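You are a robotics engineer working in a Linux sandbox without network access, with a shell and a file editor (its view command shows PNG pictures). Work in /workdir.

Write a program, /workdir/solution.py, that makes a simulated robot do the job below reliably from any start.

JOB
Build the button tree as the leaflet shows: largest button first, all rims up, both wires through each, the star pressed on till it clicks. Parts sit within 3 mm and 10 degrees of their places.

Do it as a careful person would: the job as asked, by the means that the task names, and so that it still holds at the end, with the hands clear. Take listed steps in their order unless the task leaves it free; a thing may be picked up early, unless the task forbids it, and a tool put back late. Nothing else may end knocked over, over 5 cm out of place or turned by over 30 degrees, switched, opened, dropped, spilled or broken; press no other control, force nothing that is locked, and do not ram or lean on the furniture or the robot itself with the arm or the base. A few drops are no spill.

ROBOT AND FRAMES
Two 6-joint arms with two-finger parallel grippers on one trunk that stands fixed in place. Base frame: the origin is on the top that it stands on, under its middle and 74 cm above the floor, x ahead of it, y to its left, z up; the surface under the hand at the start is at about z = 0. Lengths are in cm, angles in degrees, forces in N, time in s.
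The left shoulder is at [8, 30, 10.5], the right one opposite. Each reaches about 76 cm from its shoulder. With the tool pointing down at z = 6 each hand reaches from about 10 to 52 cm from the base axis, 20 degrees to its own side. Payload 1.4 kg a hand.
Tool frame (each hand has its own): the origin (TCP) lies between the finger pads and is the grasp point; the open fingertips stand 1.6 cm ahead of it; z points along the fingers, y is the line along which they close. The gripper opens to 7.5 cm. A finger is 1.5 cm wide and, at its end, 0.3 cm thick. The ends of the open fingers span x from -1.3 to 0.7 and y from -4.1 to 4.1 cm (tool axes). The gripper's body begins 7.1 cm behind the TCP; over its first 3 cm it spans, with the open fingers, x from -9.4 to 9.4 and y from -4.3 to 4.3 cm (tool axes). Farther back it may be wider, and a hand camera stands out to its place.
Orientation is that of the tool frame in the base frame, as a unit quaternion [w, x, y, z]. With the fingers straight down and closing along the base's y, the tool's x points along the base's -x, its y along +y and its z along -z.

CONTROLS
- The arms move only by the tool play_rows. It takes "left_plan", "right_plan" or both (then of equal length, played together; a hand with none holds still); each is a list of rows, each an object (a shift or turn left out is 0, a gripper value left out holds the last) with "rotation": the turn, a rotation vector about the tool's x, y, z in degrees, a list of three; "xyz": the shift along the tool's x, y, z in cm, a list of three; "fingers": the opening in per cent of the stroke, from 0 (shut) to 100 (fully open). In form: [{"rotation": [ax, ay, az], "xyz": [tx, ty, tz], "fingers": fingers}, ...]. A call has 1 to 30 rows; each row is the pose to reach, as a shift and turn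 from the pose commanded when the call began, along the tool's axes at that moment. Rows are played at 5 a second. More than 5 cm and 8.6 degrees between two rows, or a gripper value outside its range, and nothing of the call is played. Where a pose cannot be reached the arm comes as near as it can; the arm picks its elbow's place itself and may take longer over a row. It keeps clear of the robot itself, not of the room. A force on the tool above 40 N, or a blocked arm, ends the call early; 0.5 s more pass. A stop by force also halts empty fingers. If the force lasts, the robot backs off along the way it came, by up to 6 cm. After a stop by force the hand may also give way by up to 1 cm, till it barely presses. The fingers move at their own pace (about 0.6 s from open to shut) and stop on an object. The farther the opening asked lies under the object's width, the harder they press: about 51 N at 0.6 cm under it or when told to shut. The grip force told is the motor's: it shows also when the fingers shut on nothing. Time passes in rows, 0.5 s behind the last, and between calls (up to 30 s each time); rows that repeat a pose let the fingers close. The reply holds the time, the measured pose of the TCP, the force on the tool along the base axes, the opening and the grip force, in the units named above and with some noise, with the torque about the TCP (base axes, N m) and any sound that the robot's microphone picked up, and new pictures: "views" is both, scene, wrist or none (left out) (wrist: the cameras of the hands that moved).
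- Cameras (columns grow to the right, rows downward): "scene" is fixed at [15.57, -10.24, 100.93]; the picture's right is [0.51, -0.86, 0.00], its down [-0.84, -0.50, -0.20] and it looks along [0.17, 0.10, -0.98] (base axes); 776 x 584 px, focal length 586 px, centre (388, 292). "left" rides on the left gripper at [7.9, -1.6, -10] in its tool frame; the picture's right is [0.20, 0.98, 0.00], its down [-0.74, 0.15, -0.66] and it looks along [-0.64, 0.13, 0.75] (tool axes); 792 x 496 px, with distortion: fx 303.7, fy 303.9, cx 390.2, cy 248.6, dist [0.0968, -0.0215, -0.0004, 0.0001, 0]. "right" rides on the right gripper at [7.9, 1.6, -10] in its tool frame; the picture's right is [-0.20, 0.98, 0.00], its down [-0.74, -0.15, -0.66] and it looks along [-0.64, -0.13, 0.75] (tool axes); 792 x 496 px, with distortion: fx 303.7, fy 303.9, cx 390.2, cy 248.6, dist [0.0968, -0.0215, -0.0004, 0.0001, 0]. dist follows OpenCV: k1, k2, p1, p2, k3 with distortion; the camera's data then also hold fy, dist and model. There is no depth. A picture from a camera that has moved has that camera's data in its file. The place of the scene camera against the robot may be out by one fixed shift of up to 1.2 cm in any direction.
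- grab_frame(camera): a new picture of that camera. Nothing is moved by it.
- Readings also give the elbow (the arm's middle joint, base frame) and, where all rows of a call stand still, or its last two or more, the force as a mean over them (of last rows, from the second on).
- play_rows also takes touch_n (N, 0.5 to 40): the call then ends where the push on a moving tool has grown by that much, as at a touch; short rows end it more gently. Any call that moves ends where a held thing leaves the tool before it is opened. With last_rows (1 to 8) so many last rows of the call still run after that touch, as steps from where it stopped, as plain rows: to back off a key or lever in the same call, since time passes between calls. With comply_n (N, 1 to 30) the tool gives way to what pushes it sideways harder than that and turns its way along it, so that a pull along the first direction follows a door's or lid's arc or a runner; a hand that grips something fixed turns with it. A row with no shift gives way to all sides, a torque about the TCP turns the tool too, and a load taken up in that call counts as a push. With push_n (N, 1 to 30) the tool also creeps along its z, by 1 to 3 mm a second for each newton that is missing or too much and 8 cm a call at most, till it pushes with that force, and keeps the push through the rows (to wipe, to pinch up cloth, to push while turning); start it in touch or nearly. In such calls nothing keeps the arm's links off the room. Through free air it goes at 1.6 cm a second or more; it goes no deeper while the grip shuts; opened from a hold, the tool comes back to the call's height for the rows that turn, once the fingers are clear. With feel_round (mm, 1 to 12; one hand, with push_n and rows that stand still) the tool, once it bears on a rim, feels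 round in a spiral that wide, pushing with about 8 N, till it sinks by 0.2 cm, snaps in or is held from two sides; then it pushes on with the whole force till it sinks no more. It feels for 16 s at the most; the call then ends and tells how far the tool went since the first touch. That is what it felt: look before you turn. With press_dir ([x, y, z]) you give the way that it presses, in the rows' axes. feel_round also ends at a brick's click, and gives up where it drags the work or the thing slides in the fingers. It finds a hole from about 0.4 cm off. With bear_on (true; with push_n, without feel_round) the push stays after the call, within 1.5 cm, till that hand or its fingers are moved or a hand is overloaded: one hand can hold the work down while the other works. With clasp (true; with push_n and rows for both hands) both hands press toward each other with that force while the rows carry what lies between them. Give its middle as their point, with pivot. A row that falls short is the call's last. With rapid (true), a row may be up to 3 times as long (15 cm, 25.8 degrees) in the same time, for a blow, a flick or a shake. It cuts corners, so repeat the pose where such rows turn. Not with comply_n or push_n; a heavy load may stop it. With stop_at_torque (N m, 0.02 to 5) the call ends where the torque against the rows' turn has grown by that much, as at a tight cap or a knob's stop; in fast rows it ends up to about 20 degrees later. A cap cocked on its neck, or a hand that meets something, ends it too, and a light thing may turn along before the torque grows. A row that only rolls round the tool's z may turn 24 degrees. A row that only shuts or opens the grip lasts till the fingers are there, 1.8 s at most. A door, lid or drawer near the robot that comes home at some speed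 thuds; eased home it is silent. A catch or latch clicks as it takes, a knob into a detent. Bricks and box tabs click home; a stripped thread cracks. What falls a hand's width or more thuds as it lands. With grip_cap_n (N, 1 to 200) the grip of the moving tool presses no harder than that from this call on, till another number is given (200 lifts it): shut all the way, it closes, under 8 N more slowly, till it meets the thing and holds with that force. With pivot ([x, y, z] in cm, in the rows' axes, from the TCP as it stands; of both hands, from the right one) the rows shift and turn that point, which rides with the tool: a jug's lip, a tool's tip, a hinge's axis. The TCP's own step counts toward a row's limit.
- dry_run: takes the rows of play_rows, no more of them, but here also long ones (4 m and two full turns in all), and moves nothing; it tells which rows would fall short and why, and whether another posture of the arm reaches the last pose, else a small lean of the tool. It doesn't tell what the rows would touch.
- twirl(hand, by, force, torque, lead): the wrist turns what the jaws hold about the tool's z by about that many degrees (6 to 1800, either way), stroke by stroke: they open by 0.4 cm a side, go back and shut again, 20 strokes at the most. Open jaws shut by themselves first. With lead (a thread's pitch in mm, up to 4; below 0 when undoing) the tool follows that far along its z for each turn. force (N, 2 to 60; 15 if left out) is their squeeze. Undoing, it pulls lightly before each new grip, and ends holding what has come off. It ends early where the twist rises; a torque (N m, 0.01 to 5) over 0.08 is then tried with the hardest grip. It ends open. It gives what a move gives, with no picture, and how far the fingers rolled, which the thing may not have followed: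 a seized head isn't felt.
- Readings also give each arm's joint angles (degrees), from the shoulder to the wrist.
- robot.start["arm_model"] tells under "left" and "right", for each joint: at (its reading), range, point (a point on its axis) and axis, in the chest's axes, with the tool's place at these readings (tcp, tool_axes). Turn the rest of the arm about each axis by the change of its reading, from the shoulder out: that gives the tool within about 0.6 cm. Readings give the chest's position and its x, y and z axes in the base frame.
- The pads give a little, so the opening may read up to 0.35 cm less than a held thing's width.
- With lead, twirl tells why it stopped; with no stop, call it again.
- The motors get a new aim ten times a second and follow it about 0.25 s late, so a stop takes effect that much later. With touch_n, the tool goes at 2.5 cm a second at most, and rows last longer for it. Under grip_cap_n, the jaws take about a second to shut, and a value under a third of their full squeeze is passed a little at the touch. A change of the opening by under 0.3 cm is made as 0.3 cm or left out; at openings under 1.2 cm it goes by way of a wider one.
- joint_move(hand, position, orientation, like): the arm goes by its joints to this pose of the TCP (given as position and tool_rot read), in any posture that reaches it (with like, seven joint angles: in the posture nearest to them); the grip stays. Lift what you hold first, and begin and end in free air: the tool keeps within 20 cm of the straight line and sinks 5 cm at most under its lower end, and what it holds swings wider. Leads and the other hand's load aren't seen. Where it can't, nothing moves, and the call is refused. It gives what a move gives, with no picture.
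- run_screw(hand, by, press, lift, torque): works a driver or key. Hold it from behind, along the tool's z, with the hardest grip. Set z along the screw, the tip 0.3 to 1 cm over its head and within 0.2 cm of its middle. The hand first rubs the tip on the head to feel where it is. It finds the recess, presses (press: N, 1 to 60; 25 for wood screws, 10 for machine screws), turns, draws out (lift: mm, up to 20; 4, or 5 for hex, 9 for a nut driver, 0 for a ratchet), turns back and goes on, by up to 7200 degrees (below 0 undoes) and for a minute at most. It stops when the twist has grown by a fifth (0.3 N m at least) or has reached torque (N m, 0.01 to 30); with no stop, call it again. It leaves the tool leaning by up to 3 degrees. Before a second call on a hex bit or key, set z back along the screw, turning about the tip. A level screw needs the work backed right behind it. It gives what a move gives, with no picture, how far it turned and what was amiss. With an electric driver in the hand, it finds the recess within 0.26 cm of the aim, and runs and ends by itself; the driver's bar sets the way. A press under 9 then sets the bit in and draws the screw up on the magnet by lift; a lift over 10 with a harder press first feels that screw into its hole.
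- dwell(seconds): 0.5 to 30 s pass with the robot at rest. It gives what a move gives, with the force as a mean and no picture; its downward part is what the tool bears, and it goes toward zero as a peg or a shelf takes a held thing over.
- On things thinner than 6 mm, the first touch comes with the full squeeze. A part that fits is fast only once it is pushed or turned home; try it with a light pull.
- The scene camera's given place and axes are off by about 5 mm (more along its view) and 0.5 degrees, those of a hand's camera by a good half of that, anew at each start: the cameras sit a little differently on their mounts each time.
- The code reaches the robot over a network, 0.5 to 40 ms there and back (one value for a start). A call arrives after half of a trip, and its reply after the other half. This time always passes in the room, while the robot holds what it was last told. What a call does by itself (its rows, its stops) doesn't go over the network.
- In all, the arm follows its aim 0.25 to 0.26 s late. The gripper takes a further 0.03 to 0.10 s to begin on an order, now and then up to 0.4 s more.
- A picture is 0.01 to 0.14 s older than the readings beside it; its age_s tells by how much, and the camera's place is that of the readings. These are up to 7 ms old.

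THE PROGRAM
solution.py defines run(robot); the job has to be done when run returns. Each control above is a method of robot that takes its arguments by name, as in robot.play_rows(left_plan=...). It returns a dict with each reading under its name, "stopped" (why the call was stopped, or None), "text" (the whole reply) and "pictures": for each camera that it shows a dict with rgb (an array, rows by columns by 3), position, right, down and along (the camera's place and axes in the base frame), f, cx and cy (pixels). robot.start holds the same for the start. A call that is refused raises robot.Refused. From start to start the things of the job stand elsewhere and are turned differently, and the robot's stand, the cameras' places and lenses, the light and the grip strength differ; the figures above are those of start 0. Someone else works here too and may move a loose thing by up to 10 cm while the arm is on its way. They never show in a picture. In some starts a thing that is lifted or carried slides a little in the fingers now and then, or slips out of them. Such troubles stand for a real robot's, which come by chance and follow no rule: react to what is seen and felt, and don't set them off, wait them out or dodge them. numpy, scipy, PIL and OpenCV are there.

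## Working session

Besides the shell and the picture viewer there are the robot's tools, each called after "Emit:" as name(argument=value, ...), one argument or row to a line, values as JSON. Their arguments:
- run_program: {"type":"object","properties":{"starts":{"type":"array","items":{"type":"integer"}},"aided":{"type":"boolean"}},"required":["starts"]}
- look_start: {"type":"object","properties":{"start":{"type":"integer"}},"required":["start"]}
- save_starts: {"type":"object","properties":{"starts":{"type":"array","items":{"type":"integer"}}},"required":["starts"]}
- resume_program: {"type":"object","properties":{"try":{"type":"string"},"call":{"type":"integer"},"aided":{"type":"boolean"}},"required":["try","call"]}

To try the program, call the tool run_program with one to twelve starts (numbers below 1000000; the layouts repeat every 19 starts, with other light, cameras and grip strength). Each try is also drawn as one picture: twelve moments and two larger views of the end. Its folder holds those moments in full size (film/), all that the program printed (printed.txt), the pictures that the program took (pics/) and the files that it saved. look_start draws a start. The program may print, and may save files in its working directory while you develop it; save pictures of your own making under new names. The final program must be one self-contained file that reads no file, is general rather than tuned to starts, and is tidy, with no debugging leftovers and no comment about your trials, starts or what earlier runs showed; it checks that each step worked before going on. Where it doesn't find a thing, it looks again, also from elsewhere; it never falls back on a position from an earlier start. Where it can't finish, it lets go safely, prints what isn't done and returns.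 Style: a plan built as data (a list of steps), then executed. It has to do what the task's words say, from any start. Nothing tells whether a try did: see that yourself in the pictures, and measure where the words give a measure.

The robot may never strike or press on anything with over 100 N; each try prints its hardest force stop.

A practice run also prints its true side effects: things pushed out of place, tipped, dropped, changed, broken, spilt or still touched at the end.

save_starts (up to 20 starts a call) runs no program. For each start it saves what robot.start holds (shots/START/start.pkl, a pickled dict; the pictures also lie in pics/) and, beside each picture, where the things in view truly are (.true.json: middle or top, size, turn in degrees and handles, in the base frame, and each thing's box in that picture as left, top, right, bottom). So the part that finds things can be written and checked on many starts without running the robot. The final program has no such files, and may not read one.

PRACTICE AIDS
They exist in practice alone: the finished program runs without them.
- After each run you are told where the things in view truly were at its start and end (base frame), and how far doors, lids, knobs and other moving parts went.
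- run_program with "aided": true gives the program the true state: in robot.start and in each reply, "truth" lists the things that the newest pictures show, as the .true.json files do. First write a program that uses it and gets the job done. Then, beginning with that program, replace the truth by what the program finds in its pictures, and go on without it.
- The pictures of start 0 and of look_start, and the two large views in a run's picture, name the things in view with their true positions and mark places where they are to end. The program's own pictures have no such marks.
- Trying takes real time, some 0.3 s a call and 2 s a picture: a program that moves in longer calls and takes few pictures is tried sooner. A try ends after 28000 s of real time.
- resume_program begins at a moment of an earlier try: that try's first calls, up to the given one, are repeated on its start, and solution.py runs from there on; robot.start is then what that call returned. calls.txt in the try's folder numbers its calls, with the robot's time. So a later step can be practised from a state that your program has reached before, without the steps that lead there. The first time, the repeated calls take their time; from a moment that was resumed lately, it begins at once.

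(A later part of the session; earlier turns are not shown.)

```bash
cd /workdir/dev; cat p2.py
```

```text
# ------------------------------------------------------------------ shapes

# Colours are (hue, strength) in the plane of log colour ratios.
RED, WOOD, BRASS, GOLD, DARK = (27, 0.55), (62, 0.45), (77, 0.55), (78, 0.75), (0, 0)
BUTTONS = {5.8: (154, 0.40), 5.3: (140, 0.45), 4.8: (197, 0.55), 4.3: (27, 0.80),
           3.8: (156, 0.47), 3.2: (75, 0.14), 2.6: (132, 0.43)}
HOLE_OFFSET, REEL_TOP, WIRE_TOP = 0.6, 6.2, 12.9
TIP = 1.6  # from the grasp point to the fingertips


class Solid:
    """A convex piece of a thing.  Its outline is looked for only if it has a colour; slop is its play."""

    def __init__(self, corners, colour=None, slop=0.0):
        self.corners, self.colour, self.slop = np.array(corners, float), colour, slop
        self.planes = np.unique(ConvexHull(self.corners).equations.round(5), axis=0)

    def hides(self, eye, points, margin):
        """Which of the points lie behind or inside the solid, grown by margin."""
        near = self.planes[:, :3] @ eye + self.planes[:, 3] - margin
        far = points @ self.planes[:, :3].T + self.planes[:, 3] - margin
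        crossing = near / np.where(near == far, 1e-9, near - far)
        enter = np.where(near >= far, crossing, 0).max(-1, initial=0)
        return enter < np.where(near < far, crossing, 1).min(-1, initial=1)


def ring(radius, height, x=0.0, count=40):
    angles = np.linspace(0, 2 * np.pi, count, endpoint=False)
    return np.c_[x + radius * np.cos(angles), radius * np.sin(angles), np.full(count, height)]


def lathed(profile, colour=None, x=0.0, sides=40):
    """A solid of revolution about an upright axis, from (radius, height) pairs."""
    return Solid(np.vstack([ring(r, z, x, sides) for r, z in profile]), colour)


def slab(*sections, colour=None):
    """A solid through rectangles, each given as (xs, ys, z)."""
    return Solid([(x, y, z) for xs, ys, z in sections for x in xs for y in ys], colour)


def holes(height):
    return np.vstack([ring(0.1, height, x, 6) for x in (-HOLE_OFFSET, HOLE_OFFSET)])


class Thing:
    """Solids that move together.  The origin is the middle of the underside; holes and wires lie along x."""

    lying, lying_yaws, lying_doubt = np.eye(4), [0], np.zeros(6)
    round, mark_colour, middle = True, DARK, 0.0

    def __init__(self, name, solids, pose=None):
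        self.name, self.solids, self.pose = name, solids, pose
        self.distance = np.inf  # from the camera that last placed it

    def at(self, pose):
        twin = copy.copy(self)
        twin.pose = pose
        return twin

    @property
    def centre(self):
        return place(self.pose @ shift(Z * self.middle))


class Button(Thing):
    height, top, approach = 0.8, 0.8, 4.0
    held_doubt = np.array([0.3, 0.3, 0.3, 5, 5, 0])

    def __init__(self, across, colour):
        r = across / 2
        super().__init__(f"{across} cm button", [lathed([(r - 0.04, 0), (r, 0.07), (r, 0.67), (r - 0.07, 0.78)], colour)])
        self.across, self.radius, self.area, self.marks = across, r, np.pi * r * (r + 0.4), holes(0.6)

    def grasps(self, yaws=np.arange(0, 360, 10.0), tilts=np.arange(10, 46, 5.0)):
        """Tool poses that take it by the rim with the fingertips just off the table, and their costs."""
        yaw, tilt = (grid.ravel() for grid in np.meshgrid(yaws, tilts))
        height = 0.08 + 0.45 * np.sin(np.radians(tilt)) + 0.3 * np.cos(np.radians(tilt))
        tools = shift(self.centre + np.outer(height, Z)) @ hand(yaw, tilt) @ shift([-0.12, 0, 0.3 - TIP])
        return tools, ((tilt - 22) / 20) ** 2


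class Star(Thing):
    height, top, approach, across, radius, area, marks = 4.4, 2.6, 10.0, 2.4, 2.5, 11.0, holes(0)
    lying, round, middle = shift([0, 1.7, 1.45]) @ turn(X, 103), False, 1.9
    lying_yaws, lying_doubt = range(0, 360, 45), np.array([0, 0, 0.05, 8, 8, 30])
    held_doubt = np.array([0.3, 0.3, 0.3, 6, 6, 6])

    def __init__(self):
        point = np.array([(x, y, z) for x, z in [(0, 0), (0.54, 0.74), (0, 1.87), (-0.54, 0.74)] for y in (-0.35, 0.35)])
        points = [Solid(apply(shift(Z * 2.55) @ turn(Y, 72 * k), point), GOLD) for k in range(5)]
        super().__init__("star", [lathed([(1.2, 0), (1.2, 1.3)], GOLD)] + points)

    def grasps(self):
        """Tool poses that take it by the foot, clear of its side points, and their costs."""
        about, tilt = np.array([(0, t) for t in range(-22, 41, 4)] + [(180, t) for t in range(-35, 36, 7)], float).T
        tools = shift(place(self.pose @ shift(Z * 0.8))) @ hand(bearing(self.pose[:3, 2]) + about, tilt)
        return tools @ shift([0.1, 0, 0.65 - TIP]), np.where(about, (tilt / 30) ** 2, ((tilt + 16) / 20) ** 2)


class Stand(Thing):
    radius, area, mark_colour = 5.0, 85.0, BRASS
    lying_doubt = np.array([0, 0, 0, 0, 0, 2])

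    def __init__(self):
        wire = [(0.15, REEL_TOP), (0.15, WIRE_TOP - 0.25), (0.03, WIRE_TOP)]
        super().__init__("stand", [lathed([(5, 0), (5, 1.06), (4.92, 1.18), (2, 1.5)], RED),
                                   lathed([(2.1, REEL_TOP - 0.5), (2.1, REEL_TOP)], WOOD),
                                   lathed([(1.7, 1.5), (1.7, REEL_TOP - 0.5)], sides=16)]
                         + [lathed(wire, BRASS, x, 12) for x in (-HOLE_OFFSET, HOLE_OFFSET)])
        self.top = REEL_TOP

    @property
    def marks(self):
        return np.array([(x, 0, z) for x in (-HOLE_OFFSET, HOLE_OFFSET) for z in np.linspace(self.top + 0.5, 12.6, 12)])

    def stack(self, button):
        body = button.solids[0]
        self.solids = self.solids + [Solid(body.corners + Z * self.top, body.colour, slop=0.05)]
        self.top += button.height


def finger(sign, y=0.0):
    """A finger in the tool's axes, with its pad in the plane at y."""
    end = ((-0.58, 0.58), (y, y + 0.29 * sign), TIP)
    waist = ((-2.86, 0.73), (y, y + 0.7 * sign), -1.3)
    root = ((-8.2, 1.4), (y, y + 2.3 * sign), -6.2)
    return [slab(end, waist, colour=DARK), slab(waist, root)]


FINGERS = {sign: finger(sign) for sign in (-1, 1)}
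PALM = [slab(((-9.4, 1.2), (-4.3, 4.3), -6.2), ((-9.4, 1.2), (-4.3, 4.3), -10)),
        lathed([(3.2, -10), (3.2, -19)], x=-4.4, sides=8)]


def hand_things(pose, width):
    """The palm and the two fingers of a hand."""
    fingers = [Thing("finger", FINGERS[sign], pose @ shift(Y * sign * width / 2)) for sign in (-1, 1)]
    return [Thing("palm", PALM, pose)] + fingers


def in_sight(eye, points, things, margin=0.1, own=None):
    """Which of the points none of the things hides from the eye."""
    free = np.ones(points.shape[:-1], bool)
    for thing in things:
        back = inv(thing.pose)
        local_eye, local = apply(back, eye[None])[0], apply(back, points)
        for solid in thing.solids:
            if solid is not own:
                free &= ~solid.hides(local_eye, local, margin)
    return free


# ---------------------------------------------------------------- pictures

class Lens:
    def __init__(self, picture):
        self.focus = np.array([picture["f"], picture.get("fy", picture["f"])])
        self.centre = np.array([picture["cx"], picture["cy"]])
        self.warp = np.array(picture.get("dist", np.zeros(5)), float)
        self.size = np.array(picture["rgb"].shape[1::-1])

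    def pixels(self, local):
        """Where points given in the camera's axes show in the picture."""
        flat = local[..., :2] / np.maximum(local[..., 2:], 1e-3)
        k1, k2, p1, p2, k3 = self.warp
        r = np.minimum((flat ** 2).sum(-1, keepdims=True), 3.5)
        skew = np.array([p2, p1])
        gain = 1 + r * (k1 + r * (k2 + r * k3)) + 2 * (flat @ skew)[..., None]
        return (flat * gain + r * skew) * self.focus + self.centre

    def rays(self, pixels):
        flat = cv2.undistortPoints(((pixels - self.centre) / self.focus).reshape(-1, 1, 2), np.eye(3), self.warp)
        return np.c_[flat[:, 0], np.ones(len(flat))]

    def shows(self, pixels, border):
        return ((pixels > border) & (pixels < self.size - 1 - border)).all(-1)


def camera_pose(picture):
    pose = shift(picture["position"])
    pose[:3, :3] = Rotation.from_matrix(np.array([picture[k] for k in ("right", "down", "along")]).T).as_matrix()
    return pose


class View:
    """A hand camera's picture with its grey balanced.  Its pose follows the arm's offsets and its own play."""

    def __init__(self, picture, arm):
        rgb = picture["rgb"].astype(np.float32) + 1
        light = rgb.mean(2)
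        bright = light >= np.median(light)
        self.image = rgb / np.median(rgb[bright] / light[bright, None], 0)
        self.arm, self.lens, self.width = arm, arm.lens, arm.width
        self.read = inverse(arm.told_base, camera_pose(picture) @ inv(arm.told_mount))
        self.play = np.zeros(6)
        self.matches = {}

    @property
    def q(self):
        return self.read + self.arm.offsets + self.play

    @property
    def tool(self):
        return forward(self.arm.base, self.q)

    @property
    def pose(self):
        return self.tool @ self.arm.mount

    def own_hand(self):
        return [] if self.width is None else hand_things(self.tool, self.width)

    def pixels(self, points):
        return self.lens.pixels(apply(inv(self.pose), points))

    def sample(self, pixels):
        flat = pixels.reshape(len(pixels), -1, 2).astype(np.float32)
        colours = cv2.remap(self.image, flat, None, cv2.INTER_LINEAR, borderMode=cv2.BORDER_REPLICATE)
        return colours.reshape(pixels.shape[:-1] + (3,))

    def patches(self, colour, height):
        """Middles and areas of the patches of a colour, taken to lie level at that height."""
        mask = likeness(cv2.GaussianBlur(self.image, (0, 0), 1), colour) > min(0.6, 0.3 + 0.04 / colour[1])
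        mask = cv2.morphologyEx(mask.astype(np.uint8), cv2.MORPH_OPEN, np.ones((3, 3)))
        pose, found = self.pose, []
        for contour in cv2.findContours(mask, cv2.RETR_EXTERNAL, cv2.CHAIN_APPROX_SIMPLE)[0]:
            rays = self.lens.rays(cv2.convexHull(contour)[:, 0]) @ pose[:3, :3].T
            if cv2.contourArea(contour) > 60 and unit(rays)[:, 2].max() < -0.25:
                outer = pose[:2, 3] + rays[:, :2] * (height - pose[2, 3]) / rays[:, 2:]
                m = cv2.moments(outer.astype(np.float32))
                found.append((np.array([m["m10"], m["m01"], 0]) / m["m00"], m["m00"]))
        return found


def likeness(rgb, colour):
    """About 1 where a pixel has the colour and 0 where it is grey or of another hue."""
    if colour is DARK:
        return -np.log(rgb.mean(-1) + 10)
    red, green, blue = np.moveaxis(np.log(rgb + 10), -1, 0)
    a, b = (red - green) / 2 ** 0.5, (red + green - 2 * blue) / 6 ** 0.5
    cos, sin = np.cos(np.radians(colour[0])), np.sin(np.radians(colour[0]))
    along, aside = a * cos + b * sin, b * cos - a * sin
    return np.clip(along / colour[1], 0, 1) * np.exp(-(aside / (0.05 + 0.3 * np.abs(along))) ** 2)


# ------------------------------------------------- fitting shapes to pictures

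GAMMA = 2.2  # a lens blurs in linear light, so edges are located there
ARM_DOUBT = np.array([0.8, 0.6, 1.2, 3, 2, 2, 0.25, 0.25, 0.3])  # joint offsets, then a shift of the base


def outline(lens, eye, thing, solid, around):
    """Visible points of a solid's outline (in the thing's axes), their pixels and outward normals."""
    to_camera = inv(eye) @ thing.pose
    local = apply(to_camera, solid.corners)
    flat = local[:, :2] / np.maximum(local[:, 2:], 1)
    order = cv2.convexHull(flat.astype(np.float32), returnPoints=False)[:, 0]
    order = np.r_[order, order[0]]
    arc = np.r_[0, np.cumsum(length(np.diff(flat[order], axis=0)))] * lens.focus[0]
    marks = np.linspace(1, arc[-1] - 1, min(int(arc[-1] / 2.5) + 3, 160)) + np.array([[0], [-0.5], [0.5]])
    points = np.stack([np.interp(marks, arc, c) for c in solid.corners[order].T], -1)
    pixels, before, after = lens.pixels(apply(to_camera, points))
    normals = unit(after - before)[:, ::-1] * [1, -1]
    good = lens.shows(pixels, 5)
    world, eye = apply(thing.pose, points[0, good]), place(eye)
    alike = Thing("backdrop", [other for other in thing.solids if other.colour == solid.colour], thing.pose)
    good[good] = in_sight(eye, world, around, own=solid) & in_sight(eye, 2 * world - eye, [alike], own=solid)
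    return points[0, good], pixels[good], normals[good]


def edges(view, thing, around, reach):
    """For each solid in sight: outline points, where their edges show within reach pixels, normals, clearness."""
    eye, steps, found = view.pose, np.arange(-reach - 3, reach + 3.1, 0.5), {}
    for solid in thing.solids:
        points, pixels, normals = outline(view.lens, eye, thing, solid, around) if solid.colour else ([],) * 3
        if not len(points):
            continue
        lines = pixels[:, None] + steps[:, None] * normals[:, None]
        along = normals[:, None, ::-1] * [1, -1]
        colours = np.mean([view.sample(lines + k * along) for k in (-1, 0, 1)], 0)
        slope = length(gaussian_filter1d(colours ** GAMMA, 1.2, 1, order=1))
        slope /= GAMMA * (colours.mean((1, 2))[:, None] + 20) ** (GAMMA - 0.5)
        like = likeness(colours, solid.colour)
        fade = np.clip(np.roll(like, 3, 1) - np.roll(like, -4, 1), 0, 0.5)
        peak = (slope >= np.roll(slope, 1, 1)) & (slope > np.roll(slope, -1, 1)) & (np.abs(steps) <= reach)
        best = (peak * slope ** 0.5 * fade * np.exp(-(steps / reach) ** 2)).argmax(1).clip(1, len(steps) - 2)
        rows = np.arange(len(points))
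        a, b, c = (slope[rows, best + k] for k in (-1, 0, 1))
        miss = steps[best] + 0.25 * np.clip((a - c) / np.minimum(a - 2 * b + c, -1e-9), -1, 1)
        clear = peak[rows, best] * np.minimum(fade[rows, best] / 0.25, 1) * np.minimum(b / 0.25, 1)
        found[solid] = points, pixels + miss[:, None] * normals, normals, clear
    return found


def evidence(lens, eye, thing, matches, scale):
    """Normal equations (6 x 7) for a thing's shift and turn in one view, and how many of its points agree."""
    equations, count, agree = np.zeros((7, 7)), 0, 0
    for solid, (points, pixels, normals, clear) in matches.items():
        world = apply(thing.pose, points)
        probes = lens.pixels(apply(inv(eye), world + 0.01 * np.eye(4, 3, -1)[:, None]))
        miss, *beside = ((probes - pixels) * normals).sum(-1)
        push = (np.array(beside) - miss).T / 0.01
        rows = np.c_[push, np.cross(world - place(thing.pose), push), miss, normals, np.ones(len(miss))]
        full = rows.T @ (rows * (clear / (scale ** 2 + miss ** 2))[:, None])
        # The whole outline may be shifted and grown a little without telling anything about the pose.
        slop = 0.15 + solid.slop * length(push).mean()
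        shared = full[7:, 7:] + np.diag(1 / np.array([slop, slop, 0.3]) ** 2)
        equations += full[:7, :7] - full[:7, 7:] @ np.linalg.solve(shared, full[7:, :7])
        count, agree = count + len(miss), agree + (clear * (np.abs(miss) < 0.5 + 0.03 * length(push))).sum()
    return equations[:6], count, agree


def fit(views, doubts, around=(), reaches=(6, 4, 3, 2), play=0.0, learn=False, afresh=True):
    """Moves things till their outlines lie on the edges in the views (those found earlier, unless afresh).

    doubts maps each thing to how far it may be off: x, y, z and the turns about them.  play is the
    degrees by which the joints may be off in one view; with learn, the arms' own errors are fitted too.
    Returns, for each view and thing, how many outline points are in sight and how many of them agree.
    """
    arms = list({view.arm: 0 for view in views})
    spreads = {**doubts, **{view: [play] * 6 for view in views}, **{arm: learn * ARM_DOUBT for arm in arms}}
    ends = np.cumsum([len(spread) for spread in spreads.values()])
    slot = {key: np.arange(end - len(spreads[key]), end) for key, end in zip(spreads, ends)}
    stiffness = 1 / np.maximum(np.concatenate(list(spreads.values())), 1e-5) ** 2
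    moved = np.zeros(len(stiffness))
    per_degree = np.diag(np.r_[1, 1, 1, np.radians([1, 1, 1])])
    tally = np.zeros((len(views), len(doubts), 2))
    for reach in reaches:
        for view in views if afresh else ():
            hiding = [*doubts, *around, *view.own_hand()]
            view.matches.update({thing: edges(view, thing, hiding, reach) for thing in doubts})
        for scale in (reach / 2, reach / 3.5):
            normal, pull = np.diag(stiffness), stiffness * moved
            for i, view in enumerate(views):
                eye = view.pose
                for j, thing in enumerate(doubts):
                    if view.matches.get(thing):
                        equations, *tally[i, j] = evidence(view.lens, eye, thing, view.matches[thing], scale)
                        joints = np.radians(twists(view.arm.base, view.q, place(thing.pose)))
                        lever = np.c_[per_degree, -joints, -joints @ np.eye(6, 9) - np.eye(6, 3) @ view.arm.base_shifts]
                        columns = np.r_[slot[thing], slot[view], slot[view.arm]]
                        normal[np.ix_(columns, columns)] += lever.T @ equations[:, :6] @ lever
                        pull[columns] += lever.T @ equations[:, 6]
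            step = -np.linalg.solve(normal, pull)
            moved += step
            for thing in doubts:
                thing.pose = nudge(thing.pose, *step[slot[thing]].reshape(2, 3))
            for view in views:
                view.play = view.play + step[slot[view]]
            for arm in arms:
                arm.set_errors(arm.errors + step[slot[arm]])
    return tally


def share(tally):
    """The share of the outline points that agree; too few points count against it."""
    return tally[..., 1] / (tally[..., 0] + 8)


def face_marks(views, thing, around=(), within=90):
    """Turns a thing about its own axis till its holes or wires lie where they show; returns how clearly they do."""
    angles = np.arange(-90, 90, 1.0)
    world = apply(thing.pose @ turn(Z, angles), thing.marks)
    total = np.zeros(len(angles))
    for view in views:
        pixels = view.pixels(world)
        usable = view.lens.shows(pixels, 2) & in_sight(place(view.pose), world, [*around, *view.own_hand()])
        total += (likeness(view.sample(pixels), thing.mark_colour) * usable.all(0)).mean(1)
    total = gaussian_filter1d(total, 2, mode="wrap")
    best = np.where(np.abs(angles) <= within, total - 1e-6 * np.abs(angles), -np.inf).argmax()
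    thing.pose = thing.pose @ turn(Z, angles[best])
    return total[best] - np.median(total)


def spot(view, thing, doubt=0.3, around=()):
    """The thing where it lies on the table in a view, or None; doubt is how far off the table may be (cm)."""
    best, found = 0.6, None
    doubts = thing.lying_doubt + [3, 3, doubt, 2 * doubt, 2 * doubt, 0]
    for middle, area in view.patches(thing.solids[0].colour, 0.7):
        if not (0.5 < area / thing.area < 1.7 and -8 < middle[0] < 58 and abs(middle[1]) < 54):
            continue
        for yaw in thing.lying_yaws:
            twin = thing.at(shift(middle) @ turn(Z, yaw) @ thing.lying)
            twin.distance = length(place(view.pose) - middle)
            if share(fit([view], {twin: doubts}, around, (4 + 40 * thing.radius / twin.distance, 5, 3))) < 0.2:
                continue
            twin.clear = face_marks([view], twin, around) if thing.round else 0
            score = share(fit([view], {twin: doubts / 2}, around, (3, 2)))[0, 0]
            if score > best and (np.abs(twin.pose - thing.lying)[2, 2:] < [0.1, 2.5 * doubts[2]]).all():
                best, found = score, twin
    if found: found.score = best
    return found


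def learn_mount(arm, views):
    """Shifts the camera on its mount till the open fingers show where they are."""
    blend = copy.copy(views[0])
    blend.image = np.percentile([view.image for view in views], 80, 0).astype(np.float32)
    blend.width, blend.matches = None, {}
    fingers = Thing("fingers", finger(-1, -STROKE / 2) + finger(1, STROKE / 2), blend.tool)
    if share(fit([blend], {fingers: [0.4] * 3 + [0] * 3}, reaches=(16, 12, 8, 5, 3, 2))) > 0.6:
        arm.mount = inv(fingers.pose) @ blend.pose


def learn_offsets(views, stand, buttons):
    """Finds the joint offsets with which all views agree on where the stand and the buttons are."""
    def adjust(things):
        for view in views:
            view.play = np.zeros(6)
            view.arm.set_errors(np.zeros(9))
        doubts = {thing: [5, 5, 0, 0, 0, 0] for thing in things}
        return fit(views, doubts, reaches=(60, 30, 15, 8, 4, 2, 2), play=0.15, learn=True, afresh=False)

    alone = []
    for view in views:
        twin = spot(view, stand, 2.0)
        if twin:
            twin.pose = shift(place(twin.pose) * [1, 1, 0]) @ turn(Z, bearing(twin.pose[:3, 0]))
            alone.append(twin)
    adjust(alone)
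    shared = []
    for thing in [stand, *buttons]:
        seen = {view: twin for view in views if (twin := spot(view, thing, 0.4))}
        if len(seen) > 1:
            places = np.array([place(twin.pose) * [1, 1, 0] for twin in seen.values()])
            shared.append(thing.at(shift(places[(length(places[:, None] - places) < 3).sum(1).argmax()])))
            for view, twin in seen.items():
                spin = turn(Z, bearing(twin.pose[:3, 0]))
                view.matches[shared[-1]] = {solid: (apply(spin, points), *rest)
                                            for solid, (points, *rest) in view.matches[twin].items()}
    return shared, adjust(shared)
```

```bash
cd /workdir/dev; cat p3.py; cat hook.py
```

```text
# ------------------------------------------------------------------ motion

class Trouble(Exception):
    """A step did not work."""


# Balls that cover an arm, as (frame, x, y, z, radius); frame 6 is the tool.
ARM_BALLS = np.array(
    [(1, 0, 0, z, 4.5) for z in (6, 13, 20)] + [(2, 0, 0, 0, 5.5)]
    + [(2, x, 0, 6, 4.3) for x in (6, 12, 18, 24.5)] + [(3, 7.4, 0, z, 3.8) for z in (0, 4.5)]
    + [(6, -4.4, 0, -12.5, 3.5), (6, 2.5, 0, -13, 1.6)]
    + [(6, 8.3, y, -11, 3.0) for y in (-1.2, 1.2)]
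    + [(6, x, y, -8.2, 2.2) for x in (-7.4, -4.2, -0.8) for y in (-2.4, 2.4)])
FINGER_BALLS = np.array(
    [(0.35, 0.15, 1.4, 0.22), (-0.45, 0.15, 1.4, 0.22), (0.35, 0.25, 0, 0.3), (-1.5, 0.25, 0, 0.3), (0.4, 0.5, -2, 0.5),
     (-3.1, 0.5, -2, 0.5), (0.4, 0.8, -4, 0.8), (-5, 0.8, -4, 0.8), (-2.3, 0.8, -4, 0.8)]
    + [(x, 1.1, -6.2, 1.1) for x in (0.4, -2.3, -5, -7.5)])
# Upright cylinders, as (x, y, radius, top): the trunk and the feet of the arms.
FIXED_POSTS = [(0, 0, 5.3, 8), (-2, 0, 4.5, 100)] + [(*base[:2], 5.5, 14) for base in BASES.values()]
JOINT_STIFFNESS = np.array([8000, 8000, 8000, 1050, 1050, 1050])  # N cm per radian


def balls(base, q, width, load=0.0, daring=0.0):
    """Middles, radii and frames of balls that cover an arm and its load; the fingers may come nearer by daring."""
    pads = [(6, x, sign * (y + width / 2), z, r - daring) for x, y, z, r in FINGER_BALLS for sign in (-1, 1)]
    table = np.vstack([ARM_BALLS, pads] + [(6, 0, 0, 1, load)] * bool(load))
    link = table[:, 0].astype(int)
    chain = frames(base, q)[..., link, :, :]
    return np.einsum("...ij,...j->...i", chain[..., :3, :3], table[:, 1:4]) + place(chain), table[:, 4], link


def gap(a, b):
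    """The least distance between two sets of balls."""
    apart = length(a[0][..., :, None, :] - b[0][..., None, :, :])
    return (apart - a[1][:, None] - b[1]).min((-1, -2))


def read_pose(reply, side):
    pose = shift(reply[side + "_position"])
    pose[:3, :3] = Rotation.from_quat(np.roll(reply[side + "_tool_rot"], -1)).as_matrix()
    return pose


def sweep(a, b, step=3.0):
    """Joint angles along the straight way from a to b."""
    return np.linspace(a, b, int(np.abs(b - a).max() / step) + 2)


class Arm:
    """One arm.  Its true joint angles are the angles read plus offsets that have to be learnt."""

    def __init__(self, robot, side):
        self.robot, self.side, self.reply = robot, side, robot.start
        self.told_base = BASES[side]
        self.aim = self.first = self.read
        self.set_errors(np.zeros(9))
        self.lens = Lens(robot.start["pictures"][side])
        self.told_mount = inv(read_pose(self.reply, side)) @ camera_pose(robot.start["pictures"][side])
        self.mount = self.told_mount
        self.load, self.hold = None, None  # the part in the fingers and its pose in the tool's axes
        self.heard = []
        outward = np.sign(BASES[side][1]) * 15
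        self.rest = inverse(np.zeros(3), turn(Z, outward) @ shift([22, 0, 21]) @ hand(0, 28))

    def set_errors(self, errors):
        """Takes six joint offsets and a shift; the offsets leave the tool's place at the start as it was read."""
        self.errors, self.offsets = errors, errors[:6]
        told, true = place(forward(self.told_base, np.array([self.first, self.first + self.offsets])))
        self.base = self.told_base + told - true + errors[6:]
        self.base_shifts = np.c_[-np.radians(twists(self.told_base, self.first + self.offsets, true)[:3]), np.eye(3)]

    @property
    def read(self):
        return inverse(self.told_base, read_pose(self.reply, self.side))

    @property
    def q(self):
        return self.read + self.offsets

    @property
    def pose(self):
        return forward(self.base, self.q)

    @property
    def width(self):
        return self.reply[self.side + "_width"]

    def play(self, aims, width=None):
        """Commands a series of joint angles (as read), one a row."""
        for first in range(0, len(aims), 30):
            batch = aims[first:first + 30]
            steps = inv(forward(self.base, self.aim)) @ forward(self.base, np.array(batch))
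            rows = [{"xyz": place(s).tolist(), "rotation": rotvec(s).tolist()} for s in steps]
            if width is not None:
                rows[0]["fingers"] = float(np.clip(100 * width / STROKE, 0, 100))
            self.reply = self.robot.play_rows(**{self.side + "_plan": rows})
            self.heard.append(str(self.reply.get("heard", "")))
            if self.reply["stopped"] or "out of reach" in self.reply["text"]:
                self.aim = self.read
                raise Trouble(f"the {self.side} arm was stopped: {self.reply['stopped'] or 'out of reach'}")
            self.aim = batch[-1]

    def travel(self, way, width=None):
        """Runs through a list of true joint angles, gently at both ends."""
        corners = [self.aim] + [q - self.offsets for q in way]
        dense = np.vstack([sweep(a, b, 0.5) for a, b in zip(corners, corners[1:])])
        poses = forward(self.base, dense)
        steps = inv(poses[:-1]) @ poses[1:]
        effort = np.max([length(place(steps)) / 4, length(rotvec(steps)) / 7.5,
                         np.abs(np.diff(dense, axis=0)).max(1) / 9], 0)
        effort = np.r_[0, np.cumsum(effort + 1e-9)]
        pace = np.minimum(np.arange(1, effort[-1] + 5) / 3, 1)
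        marks = np.cumsum(np.minimum(pace, pace[::-1]))
        marks *= effort[-1] / marks[-1]
        self.play(np.array([np.interp(marks, effort, joint) for joint in dense.T]).T, width)

    def move(self, step, spin=np.zeros(3), about=None, speed=4.0, trim=(1, 1, 1), within=0.04):
        """Shifts the tool on a straight line and turns it about a point, from where it truly is."""
        start, q = self.pose, self.q
        about = place(start) if about is None else about
        count = int(max(length(step) * 5 / speed, length(spin) / 3)) + 1
        shares = np.arange(1, count + 1) / count
        way = inverse(self.base, shift(about + np.outer(shares, step)) @ turn(spin, shares) @ shift(-about) @ start)
        if slack(way).min() < min(0, slack(q)):
            raise Trouble(f"the {self.side} arm is at the end of its reach")
        self.play(self.aim + way - q)
        self.settle(inv(start) @ shift(about), about + step, trim, within)

    def settle(self, point, goal, trim, within):
        """Brings a point of the hand to its goal with the three big joints, which stick least."""
        for _ in range(4):
            at = place(self.pose @ point)
            miss = (goal - at) * trim
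            if length(miss) < within:
                break
            levers = twists(self.base, self.q, at)[:3, :3]
            change = np.linalg.solve(levers.T @ levers + 2 * np.eye(3), levers.T @ np.clip(miss, -0.6, 0.6))
            self.play([self.aim + np.r_[np.degrees(change), 0, 0, 0]])

    def move_to(self, goal, **how):
        self.move(place(goal) - place(self.pose), rotvec(goal @ inv(self.pose)), **how)

    def push(self, force, point):
        """Adds to the force with which a point of the hand presses, by aiming each joint past its place."""
        bend = np.degrees(force @ twists(self.base, self.q, point)[:3] / JOINT_STIFFNESS)
        self.play(sweep(self.aim, self.aim + bend, 1.0)[1:])

    def grip(self, width):
        self.play([self.aim], width)

    def look(self):
        return View(self.robot.grab_frame(camera=self.side)["pictures"][self.side], self)

    def things(self):
        return hand_things(self.pose, self.width)


class Bench:
    """The robot, what is known of the things on the table, and moves that keep clear of them."""

    def __init__(self, robot):
        self.robot = robot
        self.arms = [Arm(robot, side) for side in BASES]
        self.depth = 38.0
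        self.stand = Stand()
        self.loose = [Button(*kind) for kind in BUTTONS.items()] + [Star()]

    def other(self, arm):
        return self.arms[arm is self.arms[0]]

    def posts(self, without=()):
        """Upright cylinders round the things on the table; till the stand is found, it may be anywhere."""
        if self.stand.pose is None:
            return [(0, 0, 200, WIRE_TOP)]
        lying = [part for part in self.loose if part.pose is not None and part not in without
                 and all(arm.load is not part for arm in self.arms)]
        posts = [(*part.centre[:2], part.radius, part.top) for part in lying] + [(*self.stand.centre[:2], 5, 1.5)]
        if self.stand not in without:
            posts += [(*self.stand.centre[:2], 3.5, WIRE_TOP), (*self.stand.centre[:2], 2, self.stand.top)]
        return posts

    def clearance(self, arm, q, width=None, other_q=None, without=(), daring=0.0):
        """How far the arm, at joint angles q, is from all that it must not touch."""
        other, load = self.other(arm), 3.0 * bool(arm.load and not daring)
        middles, radii, link = balls(arm.base, q, arm.width if width is None else width, load, daring)
        moving, outer, inner = link > 1, link == 6, link <= 2
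        x, y, z = np.moveaxis(middles[..., moving, :], -1, 0)
        # The leaflet leans back, and the boxes stand, a little behind the farthest thing of the job.
        room = [z + 0.8, 58 - np.abs(y), 0.9 * (self.depth + 3.5 + z / 2 - x), np.maximum(self.depth + 5.5 - x, z - 8.3)]
        for px, py, radius, top in FIXED_POSTS + self.posts(without):
            beside, above = np.hypot(x - px, y - py) - radius, z - top
            room.append(np.where((beside > 0) & (above > 0), np.hypot(beside, above), np.maximum(beside, above)))
        others = [balls(other.base, q, other.width) for q in ([other.q] if other_q is None else other_q)]
        return np.min([(np.min(room, 0) - radii[moving]).min(-1),
                       2 * gap((middles[..., outer, :], radii[outer]), (middles[..., inner, :], radii[inner])) + 1]
                      + [gap((middles, radii), theirs) for theirs in others], 0)

    def passable(self, arm, corners, ends, wanted):
        """Whether a way keeps the wanted clearance, or as much of it as its two ends allow."""
        q = np.vstack([sweep(a, b) for a, b in zip(corners, corners[1:])])
        if slack(q[1:]).min() < min(1, slack(q[0])):
            return False
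        needed = np.min([np.minimum(wanted, room - 0.3 + length(q - end) / 12) for end, room in ends], 0)
        return (self.clearance(arm, q) >= needed).all()

    def go(self, arm, goal, width=None):
        """Moves an arm to true joint angles through free space."""
        start = arm.q
        ends = [(q, self.clearance(arm, q)) for q in (start, goal)]
        for wanted in (3.0, 1.8):
            for count, spread in ((0, 0), (1, 12), (1, 25), (2, 20), (2, 35)):
                line = np.linspace(start, goal, count + 2)
                ways = np.repeat(line[None], 150 if count else 1, 0)
                ways[:, 1:-1] += spread * RNG.normal(size=ways[:, 1:-1].shape)
                if count:
                    ways = ways[(self.clearance(arm, ways[:, 1:-1]) > wanted).all(1)]
                for way in ways[np.argsort(length(np.diff(ways, axis=1)).sum(1))][:40]:
                    if self.passable(arm, way, ends, wanted):
                        return arm.travel(way[1:], width)
        raise Trouble(f"no free way for the {arm.side} arm")

    def viewpoints(self, arm, points, distances, heights, room, count=12000, **around):
        """Joint angles from which the hand's camera sees all the points; heights are angles above level."""
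        middle = points.mean(0)
        toward = bearing(middle - arm.base) + RNG.uniform(-75, 75, count)
        height, distance = RNG.uniform(*heights, count), RNG.uniform(*distances, count)
        eye = place(shift(middle) @ turn(Z, toward) @ turn(Y, height) @ shift(-np.outer(distance, X)))
        tool = hand(toward + RNG.uniform(-35, 35, count), RNG.uniform(45, 85, count) - height)
        tool = tool @ turn(Z, RNG.uniform(-25, 25, count))
        tool = shift(eye - place(tool @ arm.mount)) @ tool
        q, local = inverse(arm.base, tool), apply(inv(tool), points)
        good = (slack(q) > 6) & arm.lens.shows(arm.lens.pixels(apply(inv(arm.mount), local)), 30).all(1)
        q, local = q[good], local[good]
        q = q[in_sight(place(arm.mount), local, hand_things(np.eye(4), STROKE), 0.4).all(1)]
        return q[self.clearance(arm, q, STROKE, **around) > room]

    def park(self, arm):
        if np.abs(arm.q - arm.rest).max() > 5:
            self.go(arm, arm.rest)

# ======== dev hooks
import pickle, time
np.set_printoptions(precision=2,suppress=True,linewidth=170)
_f=None
def say(*a):
    global _f
    if _f is None: _f=open('say.txt','w')
    print(*a,file=_f,flush=True)
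class Tap:
    def __init__(s,robot):
        s.r=robot; s.start=robot.start; s.Refused=robot.Refused; s.truth={}; s.log=[]; s.n=0; s.rec('start',robot.start)
    def rec(s,name,o):
        for t in o.get('truth') or []: s.truth[t['size'][0] if t['name']=='coat button' else t['name']]=t
        if 't' in o: s.t=o['t']
        return o
    def __getattr__(s,name):
        def f(**k):
            s.n+=1; return s.rec(name,getattr(s.r,name)(**k))
        return f
```

```bash
cd /workdir/dev; cat p4.py
```

```text
# ------------------------------------------------------- looking for things

# Places on the table that the hands' cameras look at, for the left arm; the right arm's are mirrored.
SURVEY = [(28, 0), (20, 18), (40, 22), (22, -4), (42, 0), (32, 6)]
SEARCH = [(10, 8), (30, 0), (47, 5), (30, 20), (47, 28), (14, 20), (32, 40), (15, 45), (0, 16)]


class Lookout(Bench):
    """Keeps track of where the things are."""

    def __init__(self, robot):
        super().__init__(robot)
        self.stand_views = []

    def view_of(self, arm, spot, earlier=(), height=0.0):
        """A picture of a place on the table, from a posture unlike the earlier ones, or None."""
        self.park(self.other(arm))
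        points = np.r_[spot[:2], 0] + np.array([[7, 0, 0], [-7, 0, 0], [0, 7, 0], [0, -7, 0], [0, 0, height]])
        options = self.viewpoints(arm, points, (24, 40), (30, 70), 4.5)
        if not len(options):
            return None
        earlier = [view.q for view in earlier if view.arm is arm]
        merit = length(options[:, None] - earlier).min(1) if earlier else -length(options - arm.q)
        self.go(arm, options[merit.argmax()], STROKE)
        return arm.look()

    def notice(self, view):
        """Takes over the places of the things in a view, unless they are known from a nearer one."""
        self.notice_stand(view)
        for part in self.loose:
            twin = None if any(arm.load is part for arm in self.arms) else spot(view, part)
            if twin is None or (part.pose is not None and twin.distance > max(part.distance, 22)):
                continue
            rivals = [other for other in self.loose if other is not part and other.pose is not None
                      and length(other.centre - twin.centre) < 2]
            if twin.distance > 28 and abs(twin.pose[2, 3] - part.lying[2, 3]) > 0.4:
                continue
            if all(twin.distance < max(rival.distance, 22) for rival in rivals):
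                for rival in rivals:
                    rival.pose = None
                part.pose, part.distance = twin.pose, twin.distance
                if twin.distance < 35:
                    self.depth = max(self.depth, part.centre[0])

    def notice_stand(self, view):
        twin = spot(view, self.stand)
        if twin:
            if self.stand.pose is None or length(twin.centre - self.stand.centre) > 1.5:
                self.stand.pose, self.stand_views = shift(twin.centre * [1, 1, 0]), []
            if len(self.stand_views) < 12:
                self.stand_views.append(view)
            self.depth = max(self.depth, twin.centre[0])

    def survey(self):
        """Looks over the table with both hands, learns the arms' errors and finds the things."""
        views = []
        for _ in range(2):
            for arm in self.arms:
                for x, y in SURVEY:
                    views += filter(None, [self.view_of(arm, (x, y * np.sign(arm.base[1])), views)])
                learn_mount(arm, [view for view in views if view.arm is arm])
            shared, tally = learn_offsets(views, self.stand, self.loose[:-1])
            agreeing = (share(tally) > 0.45).sum(1)
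            if all(sum(n > 1 for n, view in zip(agreeing, views) if view.arm is arm) >= 4 for arm in self.arms):
                break
        else:
            raise Trouble("the cameras' views do not agree")
        self.depth = max([self.depth] + [thing.centre[0] for thing in shared])
        for view in views:
            self.notice(view)

    def search(self, found, near=None):
        """Looks about, first round a likely place, till found() holds."""
        spots = [(arm, np.array([x, y * np.sign(arm.base[1]), 0])) for arm in self.arms for x, y in SEARCH]
        if near is not None:
            nearest = min(self.arms, key=lambda arm: abs(length(near - arm.base) - 32))
            spots = [(nearest, near)] + sorted(spots, key=lambda spot: length(spot[1] - near))
        views = []
        for arm, middle in spots * 2:
            if found():
                return True
            views += filter(None, [None if arm.load else self.view_of(arm, middle, views)])
            for view in views[-1:]:
                self.notice(view)
        return found()

    def pin_stand(self):
        """Finds the stand and the line of its wires, which takes views from several sides."""
        stand = self.stand
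        if not self.search(lambda: stand.pose is not None):
            raise Trouble("the stand is not to be seen")
        for arm in [arm for arm in self.arms for _ in range(2) if not arm.load] * 3:
            if len(self.stand_views) < 4:
                view = self.view_of(arm, stand.centre, self.stand_views, WIRE_TOP)
                if view:
                    self.notice_stand(view)
        views = self.stand_views
        if len(views) < 2:
            stand.pose = None
            raise Trouble("the stand is not where it was")
        fit(views, {stand: [1, 1, 0, 0, 0, 0]}, reaches=(8, 5, 3), play=0.2)
        face_marks(views, stand)
        fit(views, {stand: [1, 1, 0, 0, 0, 3]}, reaches=(3, 2), play=0.1)


# ---------------------------------------------------------------- planning

Route = namedtuple("Route", "cost arm tool goal")  # take a part with this tool pose and bring it to the goal pose
HOVER = 4.5


def opening(part):
    return min(part.across + 1.8, STROKE)


def raised(pose, *heights):
    """The pose(s) at several heights, along a new last axis."""
    return shift(np.outer(heights, Z)) @ pose[..., None, :, :]


class Planner(Lookout):
    """Chooses the hand and the grasp."""

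    def effort(self, arm, part, tools, wanted, without):
        """The cost of each column of tool poses; infinite if it is out of reach, too tight or not wanted."""
        q = inverse(arm.base, tools)
        spare = slack(q).min(1)
        cost = np.full(len(q), np.inf)
        wanted = wanted & (spare > 2.5)
        if wanted.any():
            room = self.clearance(arm, q[wanted], opening(part), [self.other(arm).rest], without, 1.0).min(1)
            cost[wanted] = np.where(room > 1.25, (7 / spare[wanted]) ** 2 + (1.2 / np.maximum(room - 0.8, 0.1)) ** 2, np.inf)
        return cost

    def table_effort(self, arm, part, tools, wanted=True):
        return self.effort(arm, part, raised(tools, 0, HOVER), wanted, [part])

    def tree_effort(self, arm, part, tools, wanted=True):
        rise = WIRE_TOP - self.stand.top
        return self.effort(arm, part, raised(tools, 0, rise, rise + part.approach), wanted, [part, self.stand])

    def seats(self):
        return self.stand.pose @ shift(Z * self.stand.top) @ turn(Z, [0, 180])

    def best_route(self, part, pose, goals, goal_effort, near=None):
        """The cheapest way to take a part that lies at pose to one of the goals in one grasp."""
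        tools, costs = part.at(pose).grasps()
        routes = []
        for arm in self.arms:
            taking = costs + self.table_effort(arm, part, tools)
            if near:
                taking += 3 * (arm is not near.arm) + np.minimum(length(rotvec(inv(near.tool) @ tools)) / 10, 2)
            for goal in goals:
                total = taking + goal_effort(arm, part, goal @ inv(pose) @ tools, taking < np.inf)
                routes.append(Route(total.min(), arm, tools[total.argmin()], goal))
        return min(routes, key=lambda route: route.cost)

    def free_poses(self, part, count):
        """Poses on free parts of the table for a part that lies there now, or as it would lie."""
        spots = RNG.uniform([14, -26, 0], [self.depth - 2, 26, 0], (40 * count, 3))
        for x, y, radius, top in FIXED_POSTS + self.posts([part]):
            spots = spots[length(spots[:, :2] - [x, y]) > radius + part.radius + min(2 + top / 2, 7)]
        lying = part.pose if part.pose is not None else part.lying
        lying = shift(-part.at(lying).centre * [1, 1, 0]) @ lying
        return shift(spots[:count]) @ turn(Z, RNG.uniform(0, 360, len(spots[:count]))) @ lying

    def route(self, part, near=None):
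        """Straight to the tree if that is easy enough, else by way of a better place on the table."""
        best = self.best_route(part, part.pose, self.seats(), self.tree_effort, near)
        if best.cost > 9:
            total = best.cost
            for k, stop in enumerate(self.free_poses(part, 200)):
                if k > 30 and total < np.inf:
                    break
                second = self.best_route(part, stop, self.seats(), self.tree_effort)
                if second.cost + 5 < total:
                    first = self.best_route(part, part.pose, [stop], self.table_effort, near)
                    if first.cost + 1.5 * second.cost + 3 < total:
                        best, total = first, first.cost + 1.5 * second.cost + 3
        if best.cost == np.inf:
            raise Trouble(f"no hand can bring the {part.name} to the tree")
        return best

    def watch_post(self, arm, tools):
        """Joint angles from which the other hand sees the wires' ends from the side, past the given tool poses."""
        watcher, tips = self.other(arm), self.stand.centre + Z * WIRE_TOP
        points = tips + np.array([[0, 0, 4], [0, 0, -7], [3, 0, 0], [-3, 0, 0], [0, 3, 0], [0, -3, 0]])
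        options = self.viewpoints(watcher, points, (18, 42), (0, 35), 3.5, other_q=inverse(arm.base, tools))
        eyes = place(forward(watcher.base, options) @ watcher.mount) - tips
        apart = np.radians(bearing(eyes) - bearing(place(tools[0] @ arm.mount) - tips))
        cost = length(eyes) / np.maximum(np.abs(np.sin(apart)), 0.1) + 0.7 * np.abs(eyes[:, 2] - 5)
        shown = tips + np.array([[x, y, z] for x, y in ((0.6, 0.6), (-0.6, -0.6)) for z in (0, -0.8)])
        for k in np.argsort(cost)[:200]:
            if in_sight(tips + eyes[k], shown, hand_things(tools[1], arm.load.across), 0.2).all():
                return options[k]
        raise Trouble(f"the {watcher.side} hand cannot watch the wires")


# ----------------------------------------------------------------- the job

class Builder(Planner):
    def holder(self):
        return next((arm for arm in self.arms if arm.load), None)

    def take(self, part):
        """Picks a part off the table; returns the route chosen for it."""
        route = None
        for _ in range(5):
            if not self.search(lambda: part.pose is not None, route and place(route.tool)):
                raise Trouble(f"the {part.name} is not to be seen")
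            route = self.route(part, route)
            arm, hover = route.arm, shift(Z * HOVER) @ route.tool
            off = inv(hover) @ arm.pose
            if part.distance < 22 and length(place(off)) < 1.5 and length(rotvec(off)) < 8:
                break
            self.park(self.other(arm))
            self.go(arm, inverse(arm.base, hover), opening(part))
            part.pose = None
            self.notice(arm.look())
            self.pin_stand()
        else:
            raise Trouble(f"the {part.name} does not stay in sight")
        arm.move_to(shift(Z * 1.8) @ route.tool, within=0.1)
        before = part.centre
        if share(fit([arm.look()], {part: [0.4, 0.4, 0.3, 0, 0, 0]}, reaches=(10, 6, 4, 2))) < 0.4:
            part.pose = None
            raise Trouble(f"the {part.name} is not between the fingers")
        arm.move(place(route.tool) + part.centre - before - place(arm.pose), speed=2.5, trim=(1, 1, 0.5), within=0.08)
        arm.grip(0)
        arm.load, arm.hold = part, inv(arm.pose) @ part.pose
        arm.move(Z * HOVER, within=1)
        self.feel_load(arm, arm.look(), 90)
        return route

    def feel_load(self, arm, view, within):
        """Checks that the part is still held, and measures how it sits in the fingers."""
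        part = arm.load
        if abs(arm.width - part.across + 0.2) > 0.35:
            raise Trouble(f"the {part.name} is not held across its middle")
        part.pose = view.tool @ arm.hold
        if share(fit([view], {part: part.held_doubt}, [self.stand], (12, 8, 5, 3, 2))) < 0.4:
            raise Trouble(f"the {part.name} has shifted in the fingers")
        face_marks([view], part, within=within if part.round else 10)
        arm.hold = inv(view.tool) @ part.pose

    def set_down(self, arm, goal):
        part, tool = arm.load, goal @ inv(arm.hold)
        self.go(arm, inverse(arm.base, shift(Z * HOVER) @ tool))
        arm.move_to(shift(Z * 1.5) @ tool, within=0.1)
        arm.move(place(tool) - place(arm.pose), speed=2, within=0.1)
        arm.load, part.pose, part.distance = None, goal, 30
        arm.grip(opening(part))
        arm.move(Z * HOVER, within=1)

    def measure(self, arm):
        """The held part's way to the wires' ends as a shift and a turn, from both hands' pictures."""
        part, stand, watcher = arm.load, self.stand, self.other(arm)
        own, side = arm.look(), watcher.look()
        self.feel_load(arm, own, 12)
        hands = arm.things()
        if share(fit([side], {stand: [0.5, 0.5, 0, 0, 0, 0]}, [part, *hands], (10, 6, 4, 2), play=0.2)) < 0.45:
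            self.stand_views = []
            raise Trouble("the stand is not where it was")
        fit([own], {stand: np.zeros(6)}, [part], (10, 7, 5, 3, 2), play=0.3)
        part.pose = own.tool @ arm.hold
        doubts = {part: part.held_doubt, stand: [0.3, 0.3, 0, 0, 0, 2]}
        tally = fit([own, side], doubts, hands, (6, 4, 3, 2, 2), play=0.2)
        face_marks([own, side], part, hands, 8)
        arm.hold = inv(own.tool) @ part.pose
        self.debug = own, side, tally
        if share(tally.sum(0)).min() < 0.45:
            raise Trouble(f"the {part.name} and the wires do not show clearly")
        goal = min(self.seats(), key=lambda seat: length(rotvec(seat @ inv(part.pose))))
        return stand.centre + Z * WIRE_TOP - place(part.pose), rotvec(goal @ inv(part.pose))

    def shift_load(self, arm, step, spin=np.zeros(3), **how):
        arm.move(step, spin, place(arm.pose @ arm.hold), **how)

    def approach(self, arm):
        """Sets the other hand to watch, and brings the held part over the wires."""
        part, watcher = arm.load, self.other(arm)
        tools = self.seats() @ inv(arm.hold)
        efforts = self.tree_effort(arm, part, tools)
        if efforts.min() == np.inf:
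            raise Trouble(f"the {part.name} cannot be brought over the wires in this grasp")
        rise = WIRE_TOP - self.stand.top
        column = raised(tools[efforts.argmin()], 0, rise, rise + part.approach)
        self.park(arm)
        self.go(watcher, self.watch_post(arm, column), STROKE)
        self.go(arm, inverse(arm.base, column[2]))
        self.notice_stand(watcher.look())
        if len(self.stand_views) < 2:
            raise Trouble("the stand has been moved")
        arm.move_to(shift(Z * 2) @ column[1], within=0.1)

    def thread(self, arm):
        """Lowers the part in ever smaller steps, each after a look, till the wires are in its holes."""
        misses, entering = 0, False
        for _ in range(24):
            way, spin = self.measure(arm)
            gap, aside, askew = -way[2], length(way[:2]), length(spin)
            self.trace(arm, way, spin)
            if entering and gap < -0.2 and aside < 0.2:
                return gap
            misses += entering
            if misses > 3:
                break
            if entering or (gap < 0.6 and (askew > 5 or aside > 0.3)):
                shift_by, entering = Z * (1.2 - gap), False
            elif gap < 0.45 and aside < 0.055:
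                shift_by, entering = way - Z * 0.4, True
            else:
                shift_by = way + Z * (0.9 if gap > 1.3 or askew > 5 else 0.22 if gap > 0.45 else max(gap - 0.05, 0.15))
            self.shift_load(arm, shift_by, spin * (gap > 0.6 and askew > 1.5), speed=1.5,
                            trim=(1, 1, 0 if entering else 0.5), within=1 if entering else 0.03)
        raise Trouble(f"the {arm.load.name} does not go onto the wires")

    def lower(self, arm, gap, short):
        """Slides the threaded part straight down till it is short of its seat by so much."""
        start = place(arm.pose @ arm.hold)
        depth = WIRE_TOP + gap - self.stand.top - short
        for down in np.linspace(0, depth, int(depth / 1.2) + 2)[1:]:
            self.shift_load(arm, start - Z * down - place(arm.pose @ arm.hold), speed=2, trim=(1, 1, 0), within=0.06)

    def press(self, arm):
        """Presses the star down, harder and harder, till it clicks."""
        point, aim, sounds = place(arm.pose @ arm.hold), arm.aim, len(arm.heard)
        for _ in range(12):
            arm.push(-2.5 * Z, point)
            arm.settle(arm.hold, point, (1, 1, 0), 0.06)
            self.trace(arm)
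            if any("snap" in sound or "click" in sound for sound in arm.heard[sounds:]):
                break
        arm.play(sweep(arm.aim, aim, 1.0))

    def let_go(self, arm):
        """Opens the fingers round a part on the tree and lifts the hand clear."""
        part, arm.load = arm.load, None
        arm.grip(opening(part) + 1.5 * (not part.round))
        arm.move(Z * (WIRE_TOP - self.stand.top + part.approach), within=1)

    def is_seated(self, view, part):
        seat = self.seats()[0]
        twin, hands = part.at(seat), self.other(view.arm).things()
        tally = fit([view], {twin: [0.05, 0.05, 0.3, 3, 3, 0], self.stand: [0.5, 0.5, 0, 0, 0, 2]}, hands, (8, 5, 3, 2), 0.2)
        self.debug = view, twin, tally
        return share(tally).min() > 0.45 and abs(twin.pose[2, 3] - seat[2, 3]) < 0.2

    def add(self, part):
        """Puts the next part on the tree."""
        for _ in range(4):
            self.pin_stand()
            route = self.take(part)
            if route.goal[2, 3] > REEL_TOP - 1:
                break
            self.set_down(route.arm, route.goal)
        else:
            raise Trouble(f"the {part.name} does not come to lie within reach")
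        arm = route.arm
        self.approach(arm)
        self.lower(arm, self.thread(arm), 0.1)
        if not part.round:
            self.press(arm)
        self.trace(arm)
        self.let_go(arm)
        if not self.is_seated(self.other(arm).look(), part):
            raise Trouble(f"the {part.name} is not on its seat")
        self.loose.remove(part)
        if part.round:
            self.stand.stack(part)
        self.stand_views = self.stand_views[:4]

    def trace(self, *a):
        pass


def run(robot):
    builder = Builder(robot)
    builder.survey()
    for part in list(builder.loose):
        builder.add(part)
    for arm in builder.arms:
        builder.park(arm)
```

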